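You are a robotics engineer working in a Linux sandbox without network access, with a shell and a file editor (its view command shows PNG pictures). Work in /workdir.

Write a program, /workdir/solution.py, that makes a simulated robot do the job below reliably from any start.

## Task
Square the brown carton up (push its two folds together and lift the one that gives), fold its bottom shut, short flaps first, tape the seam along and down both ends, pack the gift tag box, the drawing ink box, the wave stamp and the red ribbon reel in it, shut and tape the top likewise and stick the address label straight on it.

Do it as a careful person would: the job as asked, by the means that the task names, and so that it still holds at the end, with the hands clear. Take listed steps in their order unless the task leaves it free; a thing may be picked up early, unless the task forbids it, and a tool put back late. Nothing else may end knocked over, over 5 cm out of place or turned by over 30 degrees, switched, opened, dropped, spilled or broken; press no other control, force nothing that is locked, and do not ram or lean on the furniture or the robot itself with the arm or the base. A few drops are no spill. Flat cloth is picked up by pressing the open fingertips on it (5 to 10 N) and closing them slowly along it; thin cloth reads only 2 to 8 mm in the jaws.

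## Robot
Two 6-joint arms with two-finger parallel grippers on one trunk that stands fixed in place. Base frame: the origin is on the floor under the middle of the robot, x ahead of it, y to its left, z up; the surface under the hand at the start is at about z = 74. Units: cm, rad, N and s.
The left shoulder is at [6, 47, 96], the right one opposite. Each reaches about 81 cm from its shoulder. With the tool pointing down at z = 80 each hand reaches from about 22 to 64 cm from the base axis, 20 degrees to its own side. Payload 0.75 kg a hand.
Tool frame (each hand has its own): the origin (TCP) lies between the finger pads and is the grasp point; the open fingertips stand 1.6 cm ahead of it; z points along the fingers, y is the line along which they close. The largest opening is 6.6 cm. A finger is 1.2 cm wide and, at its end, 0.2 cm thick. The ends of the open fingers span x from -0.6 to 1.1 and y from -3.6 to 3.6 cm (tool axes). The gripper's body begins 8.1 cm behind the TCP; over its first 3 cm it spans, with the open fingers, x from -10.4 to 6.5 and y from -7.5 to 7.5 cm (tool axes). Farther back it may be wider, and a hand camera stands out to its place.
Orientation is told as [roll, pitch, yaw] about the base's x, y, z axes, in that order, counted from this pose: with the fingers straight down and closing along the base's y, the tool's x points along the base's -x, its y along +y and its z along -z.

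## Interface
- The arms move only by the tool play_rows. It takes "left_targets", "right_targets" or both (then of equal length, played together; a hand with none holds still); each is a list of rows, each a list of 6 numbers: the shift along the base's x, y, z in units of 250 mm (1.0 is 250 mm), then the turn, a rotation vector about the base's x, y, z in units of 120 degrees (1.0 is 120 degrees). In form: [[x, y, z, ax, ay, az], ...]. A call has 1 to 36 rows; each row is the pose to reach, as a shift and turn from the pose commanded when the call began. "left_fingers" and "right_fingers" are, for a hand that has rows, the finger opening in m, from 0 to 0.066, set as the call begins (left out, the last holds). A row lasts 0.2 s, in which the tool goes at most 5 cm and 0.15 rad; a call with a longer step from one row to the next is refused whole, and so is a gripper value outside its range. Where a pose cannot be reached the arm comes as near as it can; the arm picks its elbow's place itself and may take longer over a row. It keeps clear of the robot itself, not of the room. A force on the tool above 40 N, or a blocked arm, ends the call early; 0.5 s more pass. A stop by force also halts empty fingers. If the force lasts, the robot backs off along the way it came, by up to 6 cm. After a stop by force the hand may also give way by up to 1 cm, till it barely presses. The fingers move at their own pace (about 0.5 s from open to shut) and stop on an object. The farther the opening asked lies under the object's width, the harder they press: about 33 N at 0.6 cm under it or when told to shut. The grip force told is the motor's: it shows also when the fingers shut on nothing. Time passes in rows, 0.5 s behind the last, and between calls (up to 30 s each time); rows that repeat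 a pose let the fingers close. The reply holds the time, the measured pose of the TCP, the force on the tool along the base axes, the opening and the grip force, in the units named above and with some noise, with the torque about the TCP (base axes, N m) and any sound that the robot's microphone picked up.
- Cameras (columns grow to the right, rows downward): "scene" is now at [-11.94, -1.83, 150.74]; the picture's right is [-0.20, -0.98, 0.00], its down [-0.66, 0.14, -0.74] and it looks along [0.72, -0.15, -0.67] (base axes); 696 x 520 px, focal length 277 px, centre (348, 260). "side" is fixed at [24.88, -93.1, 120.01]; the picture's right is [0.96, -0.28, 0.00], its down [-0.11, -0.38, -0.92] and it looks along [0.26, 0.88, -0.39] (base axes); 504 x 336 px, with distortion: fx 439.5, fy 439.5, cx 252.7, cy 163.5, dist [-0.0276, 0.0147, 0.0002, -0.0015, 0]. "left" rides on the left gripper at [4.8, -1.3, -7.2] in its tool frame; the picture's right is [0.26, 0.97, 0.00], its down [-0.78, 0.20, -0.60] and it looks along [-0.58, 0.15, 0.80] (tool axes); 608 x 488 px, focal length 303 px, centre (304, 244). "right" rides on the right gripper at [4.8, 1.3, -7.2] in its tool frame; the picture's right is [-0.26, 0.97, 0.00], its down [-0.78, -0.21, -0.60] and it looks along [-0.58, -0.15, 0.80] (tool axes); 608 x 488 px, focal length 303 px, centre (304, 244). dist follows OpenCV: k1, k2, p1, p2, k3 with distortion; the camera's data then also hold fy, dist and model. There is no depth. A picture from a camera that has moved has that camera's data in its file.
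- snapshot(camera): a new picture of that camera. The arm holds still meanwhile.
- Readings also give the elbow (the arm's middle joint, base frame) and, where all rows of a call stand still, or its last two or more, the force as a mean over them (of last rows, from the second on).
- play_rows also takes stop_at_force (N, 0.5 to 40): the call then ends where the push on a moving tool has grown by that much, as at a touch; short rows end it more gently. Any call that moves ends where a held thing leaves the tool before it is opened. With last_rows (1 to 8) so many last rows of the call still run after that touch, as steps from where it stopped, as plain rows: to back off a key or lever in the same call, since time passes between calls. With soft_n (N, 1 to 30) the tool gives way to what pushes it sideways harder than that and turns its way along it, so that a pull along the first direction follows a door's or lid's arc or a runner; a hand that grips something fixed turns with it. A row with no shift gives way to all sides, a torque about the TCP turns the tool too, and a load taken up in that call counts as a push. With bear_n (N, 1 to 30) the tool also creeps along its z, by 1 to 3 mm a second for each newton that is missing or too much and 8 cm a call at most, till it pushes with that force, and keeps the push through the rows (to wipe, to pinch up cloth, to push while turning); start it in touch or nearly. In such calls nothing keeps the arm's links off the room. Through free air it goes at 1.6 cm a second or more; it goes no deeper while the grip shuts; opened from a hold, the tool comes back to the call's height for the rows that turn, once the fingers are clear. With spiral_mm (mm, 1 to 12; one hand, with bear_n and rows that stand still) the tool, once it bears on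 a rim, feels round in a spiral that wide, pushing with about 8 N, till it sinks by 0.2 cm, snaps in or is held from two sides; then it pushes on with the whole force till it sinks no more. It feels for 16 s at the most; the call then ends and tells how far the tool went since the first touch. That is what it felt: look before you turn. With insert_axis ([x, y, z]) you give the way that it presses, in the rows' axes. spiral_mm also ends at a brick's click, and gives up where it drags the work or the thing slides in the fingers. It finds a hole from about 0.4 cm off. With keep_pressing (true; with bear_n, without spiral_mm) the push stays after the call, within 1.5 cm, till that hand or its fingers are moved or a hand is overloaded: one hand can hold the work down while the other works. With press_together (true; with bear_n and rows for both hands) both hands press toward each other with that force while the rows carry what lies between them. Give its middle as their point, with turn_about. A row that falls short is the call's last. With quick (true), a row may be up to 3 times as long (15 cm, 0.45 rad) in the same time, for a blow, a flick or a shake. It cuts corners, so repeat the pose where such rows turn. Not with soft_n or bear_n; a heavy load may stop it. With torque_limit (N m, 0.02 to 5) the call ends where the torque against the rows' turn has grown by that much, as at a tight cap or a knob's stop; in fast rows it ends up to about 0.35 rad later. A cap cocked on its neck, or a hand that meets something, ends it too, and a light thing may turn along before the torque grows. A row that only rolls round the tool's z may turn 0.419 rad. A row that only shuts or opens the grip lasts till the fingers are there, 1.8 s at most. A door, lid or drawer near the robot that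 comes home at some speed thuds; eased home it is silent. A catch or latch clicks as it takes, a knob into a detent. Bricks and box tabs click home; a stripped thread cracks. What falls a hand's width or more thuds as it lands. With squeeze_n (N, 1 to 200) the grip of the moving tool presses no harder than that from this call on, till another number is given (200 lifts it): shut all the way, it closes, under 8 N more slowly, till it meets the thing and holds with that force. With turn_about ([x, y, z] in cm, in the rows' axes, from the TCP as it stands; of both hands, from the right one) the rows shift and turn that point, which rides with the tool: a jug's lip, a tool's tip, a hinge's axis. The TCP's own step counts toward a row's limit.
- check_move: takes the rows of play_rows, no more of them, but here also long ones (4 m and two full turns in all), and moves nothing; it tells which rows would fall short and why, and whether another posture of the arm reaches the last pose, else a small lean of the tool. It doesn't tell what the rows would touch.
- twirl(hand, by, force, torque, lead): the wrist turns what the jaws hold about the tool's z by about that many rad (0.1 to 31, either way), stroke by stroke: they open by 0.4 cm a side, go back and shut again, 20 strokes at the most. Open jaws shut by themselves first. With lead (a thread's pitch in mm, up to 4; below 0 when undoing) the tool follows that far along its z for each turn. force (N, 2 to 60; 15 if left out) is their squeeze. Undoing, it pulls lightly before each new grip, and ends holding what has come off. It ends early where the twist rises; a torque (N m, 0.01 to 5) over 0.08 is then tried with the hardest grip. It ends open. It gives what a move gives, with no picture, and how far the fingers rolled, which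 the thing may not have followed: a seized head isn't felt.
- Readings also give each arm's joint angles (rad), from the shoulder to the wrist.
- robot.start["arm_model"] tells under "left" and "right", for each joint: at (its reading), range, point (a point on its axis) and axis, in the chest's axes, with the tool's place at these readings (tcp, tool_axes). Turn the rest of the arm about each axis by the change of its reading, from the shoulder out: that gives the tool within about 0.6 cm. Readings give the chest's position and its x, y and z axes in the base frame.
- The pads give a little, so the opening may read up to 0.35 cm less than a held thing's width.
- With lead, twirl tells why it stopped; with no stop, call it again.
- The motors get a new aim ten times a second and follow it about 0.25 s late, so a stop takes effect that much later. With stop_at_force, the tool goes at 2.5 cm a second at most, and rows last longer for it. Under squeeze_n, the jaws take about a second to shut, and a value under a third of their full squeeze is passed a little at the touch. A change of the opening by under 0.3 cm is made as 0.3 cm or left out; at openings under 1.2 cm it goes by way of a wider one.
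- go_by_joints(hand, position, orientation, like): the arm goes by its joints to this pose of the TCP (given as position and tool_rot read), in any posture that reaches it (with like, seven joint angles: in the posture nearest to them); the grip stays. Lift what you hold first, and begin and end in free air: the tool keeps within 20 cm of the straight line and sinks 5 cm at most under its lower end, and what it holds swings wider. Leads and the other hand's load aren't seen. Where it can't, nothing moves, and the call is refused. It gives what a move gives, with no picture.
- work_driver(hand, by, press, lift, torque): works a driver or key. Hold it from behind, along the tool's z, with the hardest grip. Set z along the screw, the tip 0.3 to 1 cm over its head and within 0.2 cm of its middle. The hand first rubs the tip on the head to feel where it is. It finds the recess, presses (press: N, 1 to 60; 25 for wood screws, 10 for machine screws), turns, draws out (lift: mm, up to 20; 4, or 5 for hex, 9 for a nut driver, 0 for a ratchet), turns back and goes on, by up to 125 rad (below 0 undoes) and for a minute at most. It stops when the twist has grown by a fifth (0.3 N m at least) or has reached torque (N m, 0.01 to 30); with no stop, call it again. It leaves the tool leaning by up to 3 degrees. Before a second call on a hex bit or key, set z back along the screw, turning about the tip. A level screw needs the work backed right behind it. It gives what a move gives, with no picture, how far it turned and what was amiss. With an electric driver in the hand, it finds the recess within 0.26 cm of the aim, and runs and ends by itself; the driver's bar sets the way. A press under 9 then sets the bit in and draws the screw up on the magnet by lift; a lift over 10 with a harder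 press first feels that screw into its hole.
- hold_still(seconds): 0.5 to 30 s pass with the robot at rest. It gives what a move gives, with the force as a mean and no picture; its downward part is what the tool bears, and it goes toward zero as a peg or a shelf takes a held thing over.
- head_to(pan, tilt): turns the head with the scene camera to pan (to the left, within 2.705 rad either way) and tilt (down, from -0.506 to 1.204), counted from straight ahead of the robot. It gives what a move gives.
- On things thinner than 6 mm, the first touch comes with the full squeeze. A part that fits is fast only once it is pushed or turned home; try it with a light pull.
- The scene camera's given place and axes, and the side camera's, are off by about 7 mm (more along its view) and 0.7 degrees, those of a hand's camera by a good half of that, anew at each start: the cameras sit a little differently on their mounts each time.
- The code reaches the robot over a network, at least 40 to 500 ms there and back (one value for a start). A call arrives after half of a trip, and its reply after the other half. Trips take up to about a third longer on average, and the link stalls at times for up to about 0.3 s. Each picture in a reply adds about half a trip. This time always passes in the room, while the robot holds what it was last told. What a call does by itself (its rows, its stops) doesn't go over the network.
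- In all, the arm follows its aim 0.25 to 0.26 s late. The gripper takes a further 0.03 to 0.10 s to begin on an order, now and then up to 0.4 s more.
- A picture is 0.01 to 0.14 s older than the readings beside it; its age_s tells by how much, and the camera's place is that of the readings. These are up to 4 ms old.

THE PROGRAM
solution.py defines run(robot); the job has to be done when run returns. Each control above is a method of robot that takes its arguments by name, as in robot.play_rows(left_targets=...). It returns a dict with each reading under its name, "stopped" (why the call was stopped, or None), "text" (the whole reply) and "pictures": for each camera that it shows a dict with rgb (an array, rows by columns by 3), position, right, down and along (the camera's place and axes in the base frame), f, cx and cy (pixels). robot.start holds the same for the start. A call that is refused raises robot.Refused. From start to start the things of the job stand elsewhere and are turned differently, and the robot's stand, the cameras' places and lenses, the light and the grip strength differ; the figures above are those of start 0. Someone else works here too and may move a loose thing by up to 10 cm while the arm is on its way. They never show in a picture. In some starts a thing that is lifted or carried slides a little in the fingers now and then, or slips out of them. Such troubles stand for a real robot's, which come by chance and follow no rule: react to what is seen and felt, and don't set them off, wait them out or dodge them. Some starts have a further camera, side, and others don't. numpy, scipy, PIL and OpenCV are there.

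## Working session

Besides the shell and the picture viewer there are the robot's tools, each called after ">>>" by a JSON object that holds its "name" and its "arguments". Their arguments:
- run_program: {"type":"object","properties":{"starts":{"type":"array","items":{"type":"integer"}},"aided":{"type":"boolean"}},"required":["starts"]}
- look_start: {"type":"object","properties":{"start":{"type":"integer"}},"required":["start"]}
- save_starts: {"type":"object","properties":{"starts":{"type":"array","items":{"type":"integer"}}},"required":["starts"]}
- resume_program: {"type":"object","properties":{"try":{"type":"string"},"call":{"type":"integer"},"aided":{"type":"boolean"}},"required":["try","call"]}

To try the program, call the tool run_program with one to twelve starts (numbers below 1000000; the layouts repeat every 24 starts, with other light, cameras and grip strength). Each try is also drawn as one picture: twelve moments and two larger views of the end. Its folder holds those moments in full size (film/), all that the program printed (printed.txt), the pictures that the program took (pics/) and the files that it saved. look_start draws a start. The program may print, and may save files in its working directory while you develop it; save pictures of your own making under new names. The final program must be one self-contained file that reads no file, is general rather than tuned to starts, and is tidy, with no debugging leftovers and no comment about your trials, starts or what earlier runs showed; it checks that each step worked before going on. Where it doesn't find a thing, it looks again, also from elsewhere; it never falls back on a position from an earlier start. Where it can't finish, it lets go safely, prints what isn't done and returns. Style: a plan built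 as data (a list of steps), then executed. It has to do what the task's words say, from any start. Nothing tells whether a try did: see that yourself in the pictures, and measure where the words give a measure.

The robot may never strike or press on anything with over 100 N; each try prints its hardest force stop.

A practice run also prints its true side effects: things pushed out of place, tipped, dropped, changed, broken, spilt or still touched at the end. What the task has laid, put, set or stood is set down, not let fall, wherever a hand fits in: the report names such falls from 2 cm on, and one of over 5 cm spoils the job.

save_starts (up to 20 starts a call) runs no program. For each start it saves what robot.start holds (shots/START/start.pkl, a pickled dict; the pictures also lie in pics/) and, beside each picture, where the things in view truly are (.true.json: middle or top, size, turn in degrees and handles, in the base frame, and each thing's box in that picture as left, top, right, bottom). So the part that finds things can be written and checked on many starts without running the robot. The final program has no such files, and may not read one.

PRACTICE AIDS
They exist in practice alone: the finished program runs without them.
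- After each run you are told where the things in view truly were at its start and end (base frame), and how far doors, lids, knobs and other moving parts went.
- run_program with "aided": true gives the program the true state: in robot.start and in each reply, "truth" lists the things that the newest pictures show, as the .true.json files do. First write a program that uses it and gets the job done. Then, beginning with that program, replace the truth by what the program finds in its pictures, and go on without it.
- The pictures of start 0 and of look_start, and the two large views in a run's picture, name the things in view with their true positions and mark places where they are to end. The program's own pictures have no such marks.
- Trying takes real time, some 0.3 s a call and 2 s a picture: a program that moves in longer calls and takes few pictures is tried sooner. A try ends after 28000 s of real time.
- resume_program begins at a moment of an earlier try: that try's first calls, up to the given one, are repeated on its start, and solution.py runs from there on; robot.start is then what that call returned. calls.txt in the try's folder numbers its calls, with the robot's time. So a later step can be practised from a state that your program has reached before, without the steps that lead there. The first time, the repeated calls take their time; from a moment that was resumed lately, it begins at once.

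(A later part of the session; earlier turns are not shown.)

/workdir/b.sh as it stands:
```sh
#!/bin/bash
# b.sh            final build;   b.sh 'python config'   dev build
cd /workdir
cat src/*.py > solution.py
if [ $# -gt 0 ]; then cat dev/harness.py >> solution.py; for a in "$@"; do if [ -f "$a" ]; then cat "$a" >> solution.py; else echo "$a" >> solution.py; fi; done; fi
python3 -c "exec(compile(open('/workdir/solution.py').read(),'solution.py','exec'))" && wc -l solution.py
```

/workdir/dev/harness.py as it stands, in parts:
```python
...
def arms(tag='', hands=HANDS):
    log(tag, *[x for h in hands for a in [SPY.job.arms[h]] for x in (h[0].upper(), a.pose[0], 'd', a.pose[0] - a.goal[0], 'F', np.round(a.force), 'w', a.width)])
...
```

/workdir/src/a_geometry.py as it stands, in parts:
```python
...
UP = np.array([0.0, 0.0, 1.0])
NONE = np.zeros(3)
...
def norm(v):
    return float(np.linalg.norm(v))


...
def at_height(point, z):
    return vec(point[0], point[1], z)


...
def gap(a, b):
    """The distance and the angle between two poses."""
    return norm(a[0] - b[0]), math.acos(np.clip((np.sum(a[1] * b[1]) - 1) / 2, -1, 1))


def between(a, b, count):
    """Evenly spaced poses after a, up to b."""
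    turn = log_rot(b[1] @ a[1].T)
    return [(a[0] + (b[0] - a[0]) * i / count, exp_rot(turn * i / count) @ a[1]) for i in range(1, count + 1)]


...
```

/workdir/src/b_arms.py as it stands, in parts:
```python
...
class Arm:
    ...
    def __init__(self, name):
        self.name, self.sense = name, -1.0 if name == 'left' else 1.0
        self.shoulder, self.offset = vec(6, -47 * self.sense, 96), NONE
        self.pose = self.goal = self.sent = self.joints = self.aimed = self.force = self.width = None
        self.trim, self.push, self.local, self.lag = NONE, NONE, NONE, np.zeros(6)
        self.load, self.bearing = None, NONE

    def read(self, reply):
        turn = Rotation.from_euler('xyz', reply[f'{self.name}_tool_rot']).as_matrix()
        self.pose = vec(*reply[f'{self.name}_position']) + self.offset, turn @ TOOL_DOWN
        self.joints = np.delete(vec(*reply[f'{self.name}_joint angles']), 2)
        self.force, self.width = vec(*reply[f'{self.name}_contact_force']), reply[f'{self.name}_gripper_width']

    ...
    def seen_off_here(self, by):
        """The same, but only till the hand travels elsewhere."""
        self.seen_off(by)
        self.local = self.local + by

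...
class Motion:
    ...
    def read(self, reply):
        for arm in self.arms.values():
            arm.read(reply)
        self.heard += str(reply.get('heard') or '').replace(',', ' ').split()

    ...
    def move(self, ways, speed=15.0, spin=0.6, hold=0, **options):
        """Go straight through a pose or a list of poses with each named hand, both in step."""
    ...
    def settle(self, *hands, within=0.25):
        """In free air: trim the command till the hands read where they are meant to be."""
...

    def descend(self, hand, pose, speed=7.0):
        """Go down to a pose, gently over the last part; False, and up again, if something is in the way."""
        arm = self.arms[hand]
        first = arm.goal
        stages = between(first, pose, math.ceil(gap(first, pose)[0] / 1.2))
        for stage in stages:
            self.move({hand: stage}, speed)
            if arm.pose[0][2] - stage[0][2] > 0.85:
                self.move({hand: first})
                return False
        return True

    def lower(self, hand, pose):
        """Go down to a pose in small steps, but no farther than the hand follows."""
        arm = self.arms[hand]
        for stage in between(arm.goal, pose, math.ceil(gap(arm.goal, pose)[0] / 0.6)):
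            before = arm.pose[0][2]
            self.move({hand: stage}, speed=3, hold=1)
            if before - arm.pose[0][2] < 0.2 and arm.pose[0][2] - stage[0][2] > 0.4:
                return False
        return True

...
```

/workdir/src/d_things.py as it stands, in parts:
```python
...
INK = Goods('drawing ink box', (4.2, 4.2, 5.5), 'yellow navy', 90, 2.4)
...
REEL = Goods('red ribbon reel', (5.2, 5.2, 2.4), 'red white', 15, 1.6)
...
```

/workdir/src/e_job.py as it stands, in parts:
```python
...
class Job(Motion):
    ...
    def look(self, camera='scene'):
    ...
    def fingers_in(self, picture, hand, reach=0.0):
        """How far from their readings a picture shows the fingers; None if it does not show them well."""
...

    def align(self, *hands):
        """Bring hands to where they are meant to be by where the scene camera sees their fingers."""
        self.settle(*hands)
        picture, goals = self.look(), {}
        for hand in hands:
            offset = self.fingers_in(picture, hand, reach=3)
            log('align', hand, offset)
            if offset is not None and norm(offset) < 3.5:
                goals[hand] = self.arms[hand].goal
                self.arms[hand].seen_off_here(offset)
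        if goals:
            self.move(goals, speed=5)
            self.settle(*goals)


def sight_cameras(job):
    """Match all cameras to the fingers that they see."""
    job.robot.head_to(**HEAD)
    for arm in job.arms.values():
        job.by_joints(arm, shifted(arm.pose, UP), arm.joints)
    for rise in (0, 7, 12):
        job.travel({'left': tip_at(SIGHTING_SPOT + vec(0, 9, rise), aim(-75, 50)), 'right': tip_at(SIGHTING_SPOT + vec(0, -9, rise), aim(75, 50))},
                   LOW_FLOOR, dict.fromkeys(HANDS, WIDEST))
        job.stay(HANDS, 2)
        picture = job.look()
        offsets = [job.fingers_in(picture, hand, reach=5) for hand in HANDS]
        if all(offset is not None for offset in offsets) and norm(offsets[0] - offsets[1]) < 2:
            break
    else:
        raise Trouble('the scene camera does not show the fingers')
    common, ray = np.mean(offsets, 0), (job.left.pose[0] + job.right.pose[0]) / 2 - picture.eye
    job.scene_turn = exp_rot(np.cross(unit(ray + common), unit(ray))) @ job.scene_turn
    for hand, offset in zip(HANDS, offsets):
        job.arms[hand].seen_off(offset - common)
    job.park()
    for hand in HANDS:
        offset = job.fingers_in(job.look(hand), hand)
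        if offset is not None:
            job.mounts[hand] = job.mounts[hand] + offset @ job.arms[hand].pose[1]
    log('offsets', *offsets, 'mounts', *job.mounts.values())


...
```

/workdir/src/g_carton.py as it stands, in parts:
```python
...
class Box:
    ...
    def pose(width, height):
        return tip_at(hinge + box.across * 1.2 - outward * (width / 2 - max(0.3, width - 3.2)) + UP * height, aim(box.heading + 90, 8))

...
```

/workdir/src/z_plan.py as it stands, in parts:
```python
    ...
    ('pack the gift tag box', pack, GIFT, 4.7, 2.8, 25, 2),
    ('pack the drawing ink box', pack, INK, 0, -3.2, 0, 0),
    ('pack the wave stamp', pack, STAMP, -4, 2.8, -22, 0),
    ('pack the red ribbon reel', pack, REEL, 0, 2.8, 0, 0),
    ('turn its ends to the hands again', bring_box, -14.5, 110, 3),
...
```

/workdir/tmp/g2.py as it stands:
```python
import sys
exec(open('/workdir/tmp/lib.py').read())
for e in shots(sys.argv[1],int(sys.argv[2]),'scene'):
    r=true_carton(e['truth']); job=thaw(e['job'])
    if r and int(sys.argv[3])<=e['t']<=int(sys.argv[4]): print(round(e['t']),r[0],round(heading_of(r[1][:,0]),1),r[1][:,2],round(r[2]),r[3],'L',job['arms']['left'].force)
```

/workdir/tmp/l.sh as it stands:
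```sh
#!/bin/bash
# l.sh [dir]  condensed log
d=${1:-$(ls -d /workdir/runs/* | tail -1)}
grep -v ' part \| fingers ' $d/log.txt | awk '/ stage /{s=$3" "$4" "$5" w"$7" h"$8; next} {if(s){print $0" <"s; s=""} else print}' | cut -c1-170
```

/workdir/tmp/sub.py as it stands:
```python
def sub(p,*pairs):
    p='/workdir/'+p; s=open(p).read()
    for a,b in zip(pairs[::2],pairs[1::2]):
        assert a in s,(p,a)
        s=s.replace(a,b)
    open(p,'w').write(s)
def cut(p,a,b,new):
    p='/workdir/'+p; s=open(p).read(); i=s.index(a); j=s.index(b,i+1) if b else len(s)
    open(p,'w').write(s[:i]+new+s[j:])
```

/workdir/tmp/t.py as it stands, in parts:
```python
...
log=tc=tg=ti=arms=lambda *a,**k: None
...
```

View /workdir/tmp/m.png

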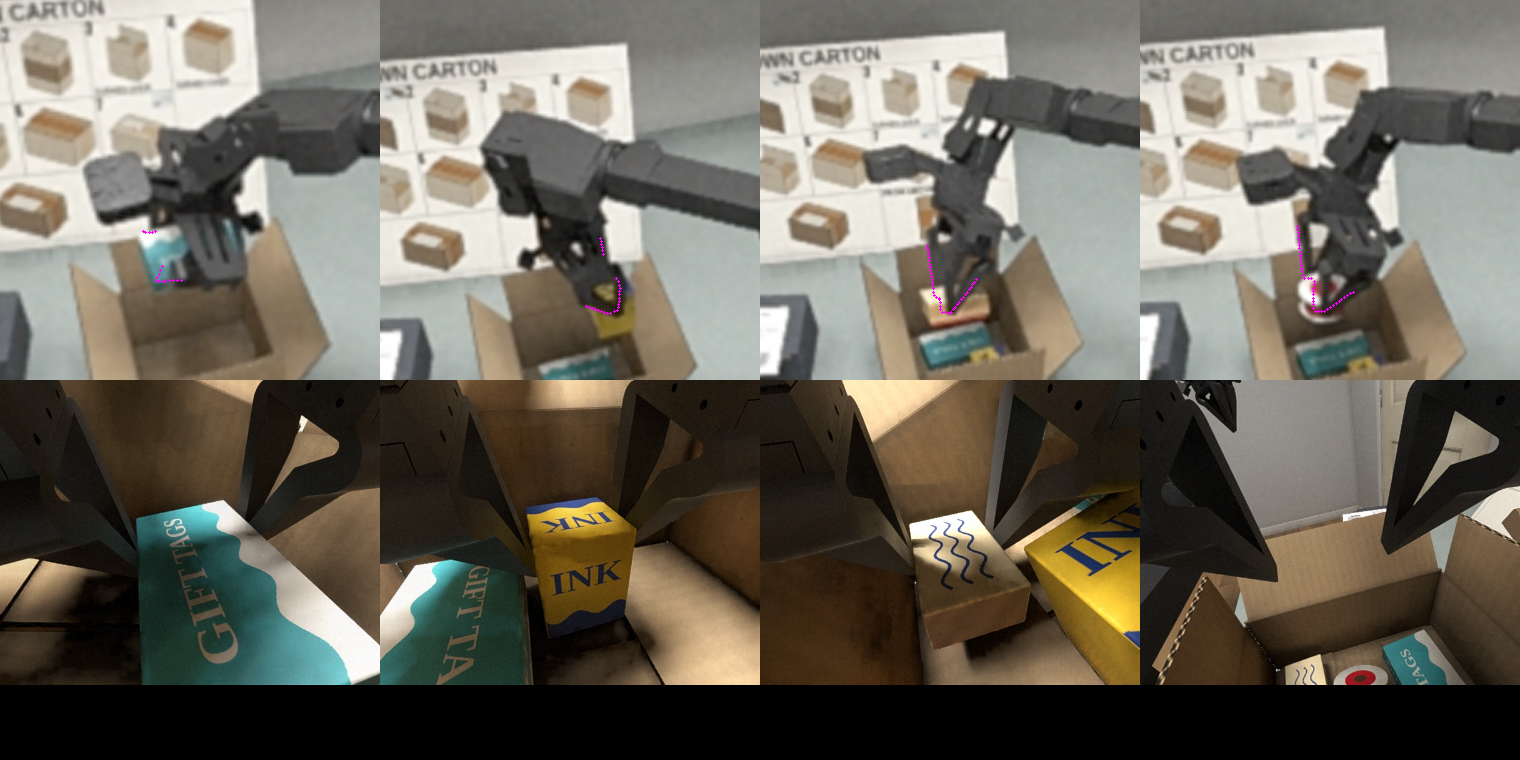

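```bash
cd /workdir && cat > tmp/e.py <<'EOF'
exec(open('/workdir/tmp/sub.py').read())
cut('src/b_arms.py',"    def descend","    def lower",'''    def descend(self, hand, pose):
        """Go down to a pose step by step; False, and up again, if something is in the way."""
        arm = self.arms[hand]
        first = arm.goal
        for count, stage in enumerate(between(first, pose, math.ceil(gap(first, pose)[0]))):
            step, before = arm.goal[0][2] - stage[0][2], arm.pose[0][2]
            self.move({hand: stage}, speed=6)
            behind = arm.pose[0][2] - stage[0][2]
            if count == 0:
                arm.trim = arm.trim - UP * np.clip(behind - 0.15, 0, 0.6)
            elif before - arm.pose[0][2] < 0.4 * step and behind > 0.85:
                self.move({hand: first})
                return False
        return True

''')
sub('src/b_arms.py',"self.trim, self.push, self.local, self.lag = NONE, NONE, NONE, np.zeros(6)","self.trim = self.push = self.local = self.usual = NONE\n        self.lag = np.zeros(6)")
cut('src/e_job.py',"    def align","def sight_cameras",'''    def align(self, *hands):
        """Bring hands to where they are meant to be by where the scene camera sees their fingers, or else saw them lately."""
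        self.settle(*hands)
        picture, goals = self.look(), {hand: self.arms[hand].goal for hand in hands}
        for hand in hands:
            arm, offset = self.arms[hand], self.fingers_in(picture, hand, reach=3)
            log('align', hand, offset)
            if offset is None or norm(offset) > 3.5:
                arm.seen_off_here(at_height(arm.usual - arm.local, 0))
            else:
                arm.seen_off_here(offset)
                arm.usual = 0.6 * arm.local + 0.3 * arm.usual
        self.move(goals, speed=5)
        self.settle(*hands)


''')
sub('src/z_plan.py',"pack, INK, 0, -3.2, 0, 0)","pack, INK, 0, -3.7, 0, 0)","pack, REEL, 0, 2.8, 0, 0)","pack, REEL, 0, 3.2, 0, 0)")
EOF
python3 tmp/e.py; python3 tmp/t.py; ./b.sh ""
```

```text
     slide the carton away from the label feeder 0.09 ('left', 2, [47.0, -9.0, 82.0], 57.3)
ok 903.1999999999996 8 482
     slide the carton away from the label feeder 0.05 ('left', 2, [48.0, -9.0, 82.0], 58.0)
ok 904.9999999999994 8 482
     slide the carton away from the label feeder 0.09 ('left', 2, [47.0, -9.0, 82.0], 57.3)
ok 911.2999999999996 6 485
     slide the carton away from the label feeder 0.09 ('left', 2, [47.0, -9.0, 82.0], 57.3)
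ok 905.3999999999996 8 482
2195 solution.py
```

>>> {"name": "resume_program", "arguments": {"try": "runs/076_start16", "call": 918, "aided": true}}

```text
start 16: the program ran to its end; ended at 1437 s after 186 calls; force stops 0; side effects: none; picture: runs/077_start16/film.png
truly, at the start (base frame, cm): brown carton middle [44.0, -8.9, 74.2], turned -96.0 degrees; gift tag box middle [31.6, 12.9, 75.5], turned 161.0 degrees; brown carton inside top [39.6, -8.4, 81.3], turned -96.0 degrees; drawing ink box middle [32.4, 22.5, 76.7], turned 101.0 degrees; wave stamp middle [42.7, 10.4, 75.3], turned 177.0 degrees; red ribbon reel middle [43.6, 17.3, 75.2], turned -77.0 degrees; address label middle [53.5, 11.9, 81.5], turned -104.0 degrees; brown carton left bottom flap middle [36.1, -5.0, 74.8], turned to 0.0 degrees (shut 90.0, open 0.0); brown carton front bottom flap middle [35.4, -7.9, 74.2], turned to 0.0 degrees (shut 90.0, open 0.0); brown carton back bottom flap middle [33.9, -21.8, 75.1], turned to 0.0 degrees (shut 90.0, open 0.0); brown carton left wall middle [44.3, -5.9, 74.8], turned to 2.0 degrees (shut 90.0, open 0.0); brown carton back wall middle [42.5, -22.8, 75.1], turned to 178.0 degrees (shut 90.0, open 0.0); brown carton left top flap middle [52.5, -6.8, 74.8], turned to 0.0 degrees (shut 90.0, open 0.0); brown carton front top flap middle [52.6, -9.8, 74.2], turned to 0.0 degrees (shut 90.0, open 0.0); brown carton back top flap middle [51.1, -23.7, 75.1], turned to 0.0 degrees (shut 90.0, open 0.0); label feeder middle [56.1, 11.3, 77.7], turned -104.0 degrees
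truly, at the end (base frame, cm): gift tag box middle [57.9, -14.2, 76.4], turned -94.0 degrees; brown carton inside top [62.6, -14.4, 74.9], turned -8.0 degrees; drawing ink box middle [64.1, -11.3, 77.1], turned 174.0 degrees; wave stamp middle [69.0, -17.8, 76.3], turned -95.0 degrees; address label middle [53.5, 11.9, 81.5], turned -104.0 degrees; blue tape gun middle [50.2, -46.6, 76.9], turned 19.0 degrees; label feeder middle [56.1, 11.3, 77.7], turned -104.0 degrees
truly, parts that move: brown carton left bottom flap turns from 90 (shut) to 0 (open) degrees: 0 at the start, 0 to 90 on the way, 89.6 at the end; brown carton front bottom flap turns from 90 (shut) to 0 (open) degrees: 0 at the start, 0 to 88.8 on the way, 88.7 at the end; brown carton back bottom flap turns from 90 (shut) to 0 (open) degrees: 0 at the start, 0 to 90.3 on the way, 88.8 at the end; brown carton left wall turns from 90 (shut) to 0 (open) degrees: 2 at the start, 2 to 88.5 on the way, 88.5 at the end; brown carton back wall turns from 90 (shut) to 0 (open) degrees: 178 at the start, 91.5 to 178 on the way, 91.5 at the end; brown carton left top flap turns from 90 (shut) to 0 (open) degrees: 0 at the start, 0 to 150.1 on the way, 90 at the end; brown carton front top flap turns from 90 (shut) to 0 (open) degrees: 0 at the start, -72.5 to 90.6 on the way, 90.3 at the end; brown carton back top flap turns from 90 (shut) to 0 (open) degrees: 0 at the start, -67.5 to 90.8 on the way, 90.1 at the end
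resumed 076 turn its sides to the hands again
1214 TROUBLE in turn its sides to the hands again : right hand out of reach, approached as far as the arm can ['bring_box:1599', 'swing:1589', 'grip:344']
1430 TROUBLE in tape the top and put the tape gun back : the carton is not to be seen ['tape_seam:1842', 'check_tape:1814', 'find_box:1528']
1434 TROUBLE in tape the top and put the tape gun back : the carton is not to be seen ['tape_seam:1824', 'find_box:1528']
Not done: tape the top and put the tape gun back
pictures 39 last step: tape the top and put the tape gun back 1104
```

```bash
cd /workdir; tmp/l.sh
```

```text
1195 box [42.2 -14.3 -71.1 -4. -40.8 -31.2 84.3 88.] 0.9 0.9 1.0
1195 TRUE c [43.6 -14. 79.5] ex -70.8 ez [0.04, 0.01, 1.0] th 88 bt-33 lt84 rb90 rt88
1202 align right None
1206 pinch 0.4
1214 TROUBLE in turn its sides to the hands again : right hand out of reach, approached as far as the arm can ['bring_box:1599', 'swing:1589', 'grip:344']
1223 box [42.9 -7.3 -32.1 -4.9 -46.2 -26.2 83.6 88.] 1.0 0.9 0.9
1223 TRUE c [44.3 -7.1 79.5] ex -32.1 ez [0.02, 0.03, 1.0] th 88 bt-33 fb88 ft-36 lb90 lt84
1232 align right [-0.9 -0.3 0.]
1236 pinch 0.3
1246 box [43.2 -8. -27.9 -5.1 -46.5 -19.6 83.2 88.] 0.9 0.9 0.8
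1246 TRUE c [44.6 -7.7 79.5] ex -27.7 ez [0.02, 0.04, 1.0] th 88 bt-26 fb88 ft-36 lb90 lt84
1246 #954 turn its sides to the hands again
1254 align left [0.8 0.8 0.]
1254 align right [0.2 -0.1 0.]
1275 folded L [43.9 -5.1 85.9] d [0.1 -0.9 0.9] F [0. -0. 14.] w 0.0 R [41.2 -10.8 85.3] d [-0.8 0.8 0.2] F [-4. -3. 26.] w 6.6
1275 TRUE c [43.9 -8.8 79.5] ex -26.6 ez [-0.02, -0.03, 1.0] th 88 bb89 bt91 fb88 ft91 lb90 lt95 rt99
1282 box [42.8 -8.4 -27.3 -2.5 48.9 57.1 79. 85.8] 1.0 0.9 1.0
1282 TRUE c [44.1 -8.5 79.5] ex -26.6 ez [0.02, 0.03, 1.0] th 88 bt52 fb88 ft51 lb90 lt88
1282 #981 fold the long top flaps
1282 box [42.8 -8.4 -27.3 -2.8 48.7 58. 75.9 85.1] 1.0 0.9 1.0
1282 TRUE c [44.1 -8.5 79.5] ex -26.6 ez [0.02, 0.03, 1.0] th 88 bt52 fb88 ft51 lb90 lt88
1290 gun [35.2 -63. 0.] [34.7 -63.4 -0.2] ([[35.4, -63.2, 76.9]], 1.0)
1312 align left [-0.2 0.4 0.]
1322 felt left 0.5 0.99
1323 box [42.5 -8.4 -27.3 -3.8 90.1 96.8 89.1 90.] 1.0 0.9 0.7
1323 TRUE c [43.9 -8.2 79.5] ex -26.7 ez [0.02, 0.03, 1.0] th 88 bb89 bt90 fb88 ft90 lb90 lt90
1328 gun est [15.1 -0.7 1.8] bank 1 TRUE [13.4 -1.4 1.8] bank 1 yaw 1 lean 12 F [-4. -5. -6.] 0.1 2.1
1331 gun est [15.2 0.1 2.1] bank 0 TRUE [13.6 -0.5 2.1] bank -1 yaw 0 lean 11 F [-2. -2. -7.] -0.1 -0.1
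1334 gun est [15.1 0.4 -2.3] bank -1 TRUE [13.6 -0.2 -2.] bank -2 yaw 2 lean 3 F [-5. -5. -5.] -0.0 -0.5 <15 -3 4 w2.2 h1
1336 gun est [14.7 -0. -5.5] bank -1 TRUE [13.1 -0.4 -5.] bank -2 yaw -2 lean -1 F [-4. -4. -5.] -0.0 -0.5 <14.5 -6 0 w2.2 h1
1338 gun est [11.9 -0.4 -6.] bank 0 TRUE [11.4 -0.6 -5.7] bank -2 yaw 0 lean 2 F [11. 6. -4.] 0.1 0.4 <11.6 -6 0 w2.2 h1
1340 heard snap, rip
1340 gun est [11.7 -0.2 -4.2] bank 0 TRUE [11.5 -0.3 -4.1] bank -2 yaw 1 lean 6 F [10. 5. -7.] 0.0 -0.0 <11.6 -4 3 w2.2 h3
1341 gun est [11.6 0.1 -2.2] bank 0 TRUE [11.5 -0. -2.1] bank -2 yaw 2 lean 9 F [10. 6. -6.] -0.0 -0.1 <11.6 -2 6 w2.2 h4
1343 gun est [10.9 0.5 0.5] bank 0 TRUE [10.7 0.1 0.6] bank -2 yaw 3 lean 12 F [8. 6. -2.] 0.0 0.4 <11.6 0 9 w2.2 h5
1345 gun est [11.7 0. 2.] bank -1 TRUE [10.3 -0.4 1.9] bank -2 yaw 0 lean 11 F [1. 4. -5.] 0.0 -0.8 <11.9 2.2 12 w2.2 h5
1347 gun est [9.8 -0.6 2.3] bank 0 TRUE [8.7 -1.2 2.] bank 0 yaw 0 lean 17 F [5. 7. -3.] 0.1 0.5 <9.5 2.2 17 w2.2 h5
1348 gun est [9.1 -0.2 1.6] bank 1 TRUE [8. -0.7 1.1] bank 0 yaw 1 lean 18 F [2. 5. 2.] 0.0 0.7 <9 1.3 18 w2.2 h5
1350 gun est [8. -0.2 1.5] bank 1 TRUE [7.3 -0.7 1.2] bank 0 yaw 1 lean 22 F [3. 6. 2.] 0.0 0.1 <7.3 1.3 21 w2.2 h6
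1352 gun est [6.1 -0.1 1.4] bank 0 TRUE [5.4 -0.7 1.1] bank 0 yaw 1 lean 25 F [2. 7. 2.] 0.0 0.0 <5.3 1.3 24 w2.2 h7
1364 felt left 1.4 -0.68
1367 gun est [2.4 0. 1.1] bank 1 TRUE [2.6 -0.7 1.2] bank 0 yaw -1 lean 31 F [0. 7. -0.] 0.0 0.0 <2 1.3 30 w2.2 h8
1370 gun est [-1.6 -0.3 1.] bank 0 TRUE [-0.9 -1.2 1.2] bank 0 yaw -2 lean 37 F [1. -2. -2.] 0.0 0.0 <-1.5 1.3 36 w2.2 h8
1372 gun est [-4.4 -0.4 1.] bank 1 TRUE [-3.6 -1.1 1.1] bank 1 yaw -1 lean 45 F [2. -4. -0.] 0.0 0.0 <-5 1.3 42 w2.2 h9
1375 gun est [-7.5 -0.1 1.1] bank 1 TRUE [-6.6 -0.6 1.2] bank 1 yaw -1 lean 49 F [4. -4. -1.] 0.2 0.5 <-8 1.3 46 w2.2 h10
1383 felt left 0.5 0.00
1387 gun est [-9.9 0.9 2.1] bank -1 TRUE [-8.9 0.4 2.1] bank -1 yaw -1 lean 53 F [2. -4. -4.] 0.1 0.1 <-10.5 1 49 w2.2 h11
1389 gun est [-12.7 0.6 1.8] bank -1 TRUE [-11.7 0.1 2.] bank -1 yaw -1 lean 56 F [4. -5. -4.] -0.0 -0.0 <-13.2 0.6 52 w2.2 h11
1391 gun est [-12.5 0.2 -0.4] bank -1 TRUE [-11.4 -0.3 -0.1] bank -1 yaw -1 lean 59 F [1. 1. -3.] -0.0 -0.0 <-13 -1.5 55 w2.2 h11
1393 gun est [-12.1 0.3 -1.7] bank -2 TRUE [-11.7 -0. -1.9] bank -2 yaw 1 lean 58 F [-6. -1. -2.] -0.0 -0.1 <-11.6 -3 57 w2.2 h12
1394 gun est [-11.9 0.2 -3.7] bank -2 TRUE [-11.7 0.2 -4.1] bank -2 yaw 1 lean 58 F [-7. -0. -2.] -0.0 -0.0 <-11.6 -4.8 58 w2.2 h13
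1396 heard snap, rip
1396 gun est [-12. 2.9 -5.3] bank -5 TRUE [-11.6 0. -5.7] bank -2 yaw 2 lean 58 F [-6. -0. -1.] -0.6 -6.5 <-11.6 -6.6 58 w2.2 h15
1398 gun est [-11.2 -1.6 -5.8] bank 0 TRUE [-11.7 -2.8 -6.6] bank 2 yaw -1 lean 42 F [-7. 5. -7.] 0.5 1.2 <-11.6 -6.6 44 w2.2 h1
1400 heard snap
1400 gun est [-11.4 0.2 -5.2] bank -1 TRUE [-12. -1. -6.1] bank 1 yaw 1 lean 35 F [-9. 4. -2.] 0.0 0.0 <-11.6 -6.6 36 w2.2 h2
1430 box [54.5 -13.4 -8.2 2.8 90.1 96.8 88.8 90.1] 0.4 0.7 1.0
1430 TROUBLE in tape the top and put the tape gun back : the carton is not to be seen ['tape_seam:1842', 'check_tape:1814', 'find_box:1528']
1434 box [54.4 -13.4 -8.2 2.8 90.1 96.8 89. 90.] 0.4 0.7 1.0
1434 TROUBLE in tape the top and put the tape gun back : the carton is not to be seen ['tape_seam:1824', 'find_box:1528']
```

View /workdir/runs/077_start16/film.png

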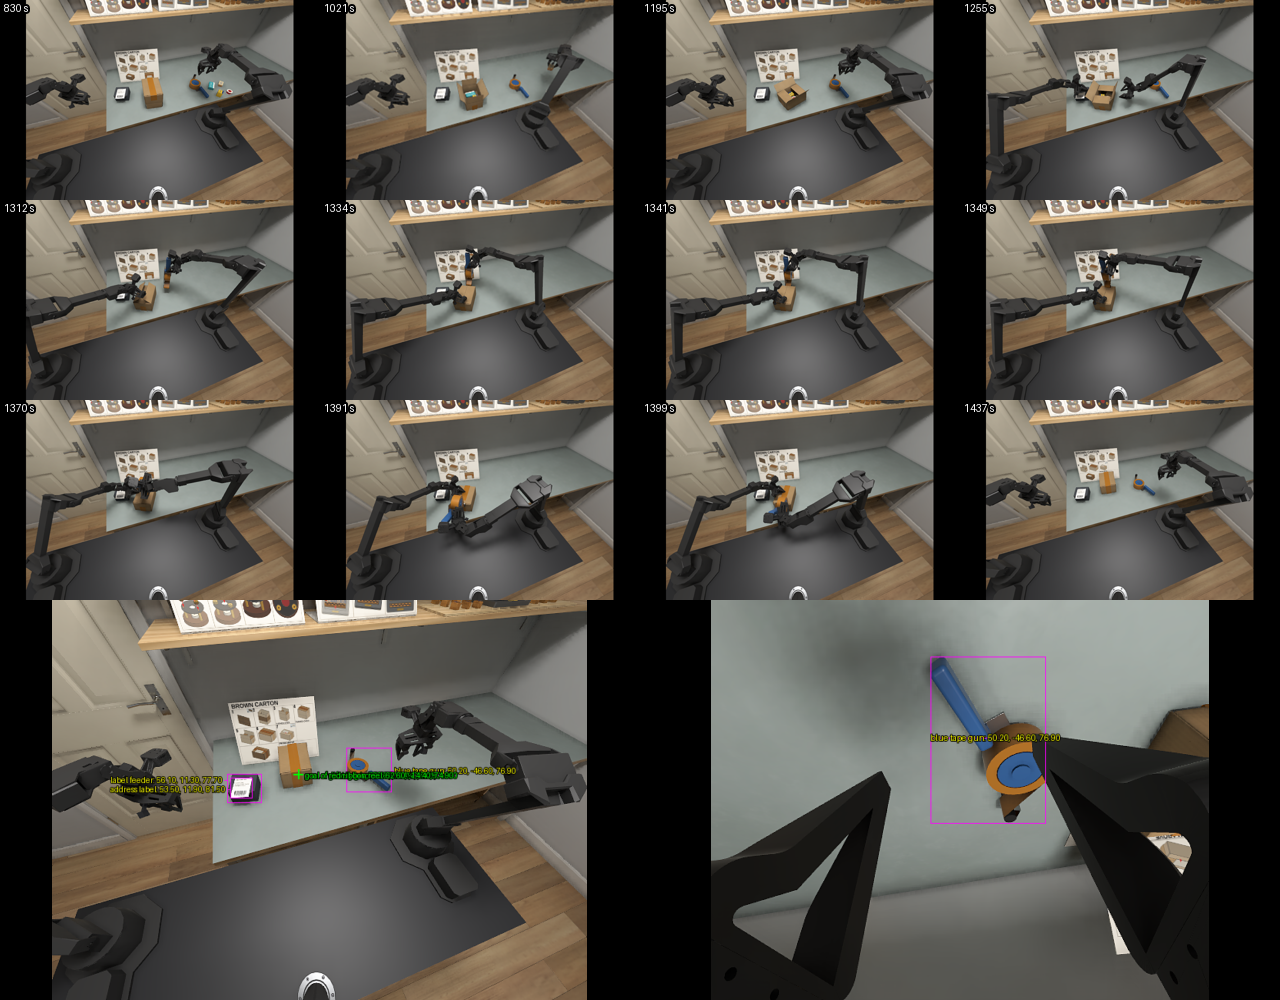

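```bash
cd /workdir && python3 tmp/g2.py 77 16 1385 1440 | cut -c1-150; awk '$2>=1394 && $2<=1430' runs/077_start16/trace.txt | cut -c1-150; awk '$2>=1205 && $2<=1215' runs/077_start16/trace.txt | cut -c1-150; grep -n "heard" runs/077_start16/calls.txt | head -3
```

```text
1387 [43.7  -8.1  79.41] -26.8 [0.01 0.02 1.  ] 88 {'bb': 89, 'bt': 90, 'fb': 88, 'ft': 90, 'lb': 90, 'lt': 90} L [-2.   2.2 18.3]
1389 [43.7  -8.1  79.41] -26.8 [0.01 0.02 1.  ] 88 {'bb': 89, 'bt': 90, 'fb': 88, 'ft': 90, 'lb': 90, 'lt': 90} L [-1.6  2.4 19.3]
1391 [43.7  -8.1  79.41] -26.8 [0.01 0.02 1.  ] 88 {'bb': 89, 'bt': 90, 'fb': 89, 'ft': 90, 'lb': 90, 'lt': 90} L [-1.6  2.7 18.6]
1393 [43.7  -8.1  79.41] -26.8 [0.01 0.02 1.  ] 88 {'bb': 89, 'bt': 90, 'fb': 89, 'ft': 90, 'lb': 90, 'lt': 90} L [-1.8  1.5 19.3]
1394 [43.72 -8.11 79.4 ] -26.8 [0.01 0.02 1.  ] 88 {'bb': 89, 'bt': 90, 'fb': 89, 'ft': 90, 'lb': 90, 'lt': 90} L [-1.   1.  18.5]
1396 [43.73 -8.11 79.39] -26.9 [0.01 0.02 1.  ] 88 {'bb': 89, 'bt': 90, 'fb': 89, 'ft': 90, 'lb': 90, 'lt': 90} L [-1.   1.6 18. ]
1398 [43.73 -8.14 79.39] -26.9 [0.01 0.02 1.  ] 88 {'bb': 89, 'bt': 90, 'fb': 89, 'ft': 90, 'lb': 90, 'lt': 90} L [-0.8  1.9 18.7]
1400 [43.73 -8.14 79.39] -26.9 [0.01 0.02 1.  ] 88 {'bb': 89, 'bt': 90, 'fb': 89, 'ft': 90, 'lb': 90, 'lt': 90} L [-1.5  0.5 18.4]
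1078 1394 tape_seam>roll_tape>move R [19.5 3.5 92.4] d[-0.6 -0.1 0.8] F[-6 3 -2] w2.21
1080 1396 tape_seam>roll_tape>move R [19.5 3.5 90.6] d[-0.7 -0.2 0.8] F[-6 2 -1] w2.21
1082 1398 cut_tape>roll_tape>move R [22.6 1.9 93.6] d[-0.6 -0.8 0.4] F[-4 7 -7] w2.24
1084 1400 cut_tape>roll_tape>move R [24.7 0.8 95 ] d[-0.7 0.1 0.9] F[-6 8 -2] w2.24
1086 1402 tape_seam>cut_tape>move R [20.3 3.1 96.6] d[-0.1 -0.6 0.5] F[1 -5 -3] w2.24
1087 1404 cut_tape>shift>move R [20.3 3.1 108.6] d[-0.1 -0.5 0.2] F[-1 2 -7] w2.24
1088 1405 tape_seam>stay L [44.5 -7.6 85.4] d[0 0.2 -0.1] F[0 -0 4] w0.0
1089 1406 tape_seam>shift>move L [44.7 -8 88.7] d[-0 0.5 -1.2] F[1 -1 -2] w0.0
1090 1409 tape_seam>park>travel L [31 27 103] d[0.1 -0.3 -0.7] F[2 -3 -0] w0.0
1091 1417 return_gun>lay_gun>travel R [47 -45.2 88.1] d[-1.3 -0.2 -2.1] F[-0 -1 -2] w2.18
1092 1418 return_gun>lay_gun>travel R [46.1 -49.6 87.3] d[-1.4 -0.2 -2.2] F[1 -0 -2] w2.18
1093 1419 lay_gun>travel>move R [46.1 -49.6 81.4] d[-1.5 -0.1 -2.5] F[1 -0 -2] w2.18
1094 1421 return_gun>lay_gun>move R [46.1 -49.6 77 ] d[-0.6 -0.1 -0.9] F[-10 1 27] w2.18
1095 1422 lay_gun>grip>stay R [46.1 -49.6 77 ] d[-1.3 -0 -2.2] F[-3 2 4] w5.47
1096 1424 lay_gun>shift>move R [44.2 -50.2 83 ] d[-1.4 0 -2.3] F[1 -1 -4] w5.47
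1097 1425 travel>lift>move R [44.2 -50.2 88.1] d[-1.7 0 -2.3] F[-1 -0 -2] w5.47
1098 1430 find_box>park>travel R [34 -52 103] d[-1.5 -0.1 -2.2] F[0 1 -2] w5.47
929 1206 swing>grip>stay R [33.2 -17.9 88.6] d[0.7 0.2 0.8] F[1 -2 13] w0.35
930 1209 bring_box>swing>move R [39.2 -17.8 88.6] d[0.5 0.2 0.9] F[-2 -3 8] w0.26
931 1210 swing>settle>stay R [39.2 -17.8 88.6] d[0.4 0.1 0.7] F[-2 -3 18] w0.29
932 1211 swing>settle>stay R [39.2 -17.8 88.6] d[0.3 -0 0.6] F[-3 -8 26] w0.32
933 1212 swing>settle>stay R [39.2 -17.8 88.6] d[0.3 -0.1 0.5] F[-5 -10 32] w0.35
934 1214 swing>grip>stay R [39.6 -17.8 89.4] d[0 0 0] F[-1 -1 -0] w3.04
```

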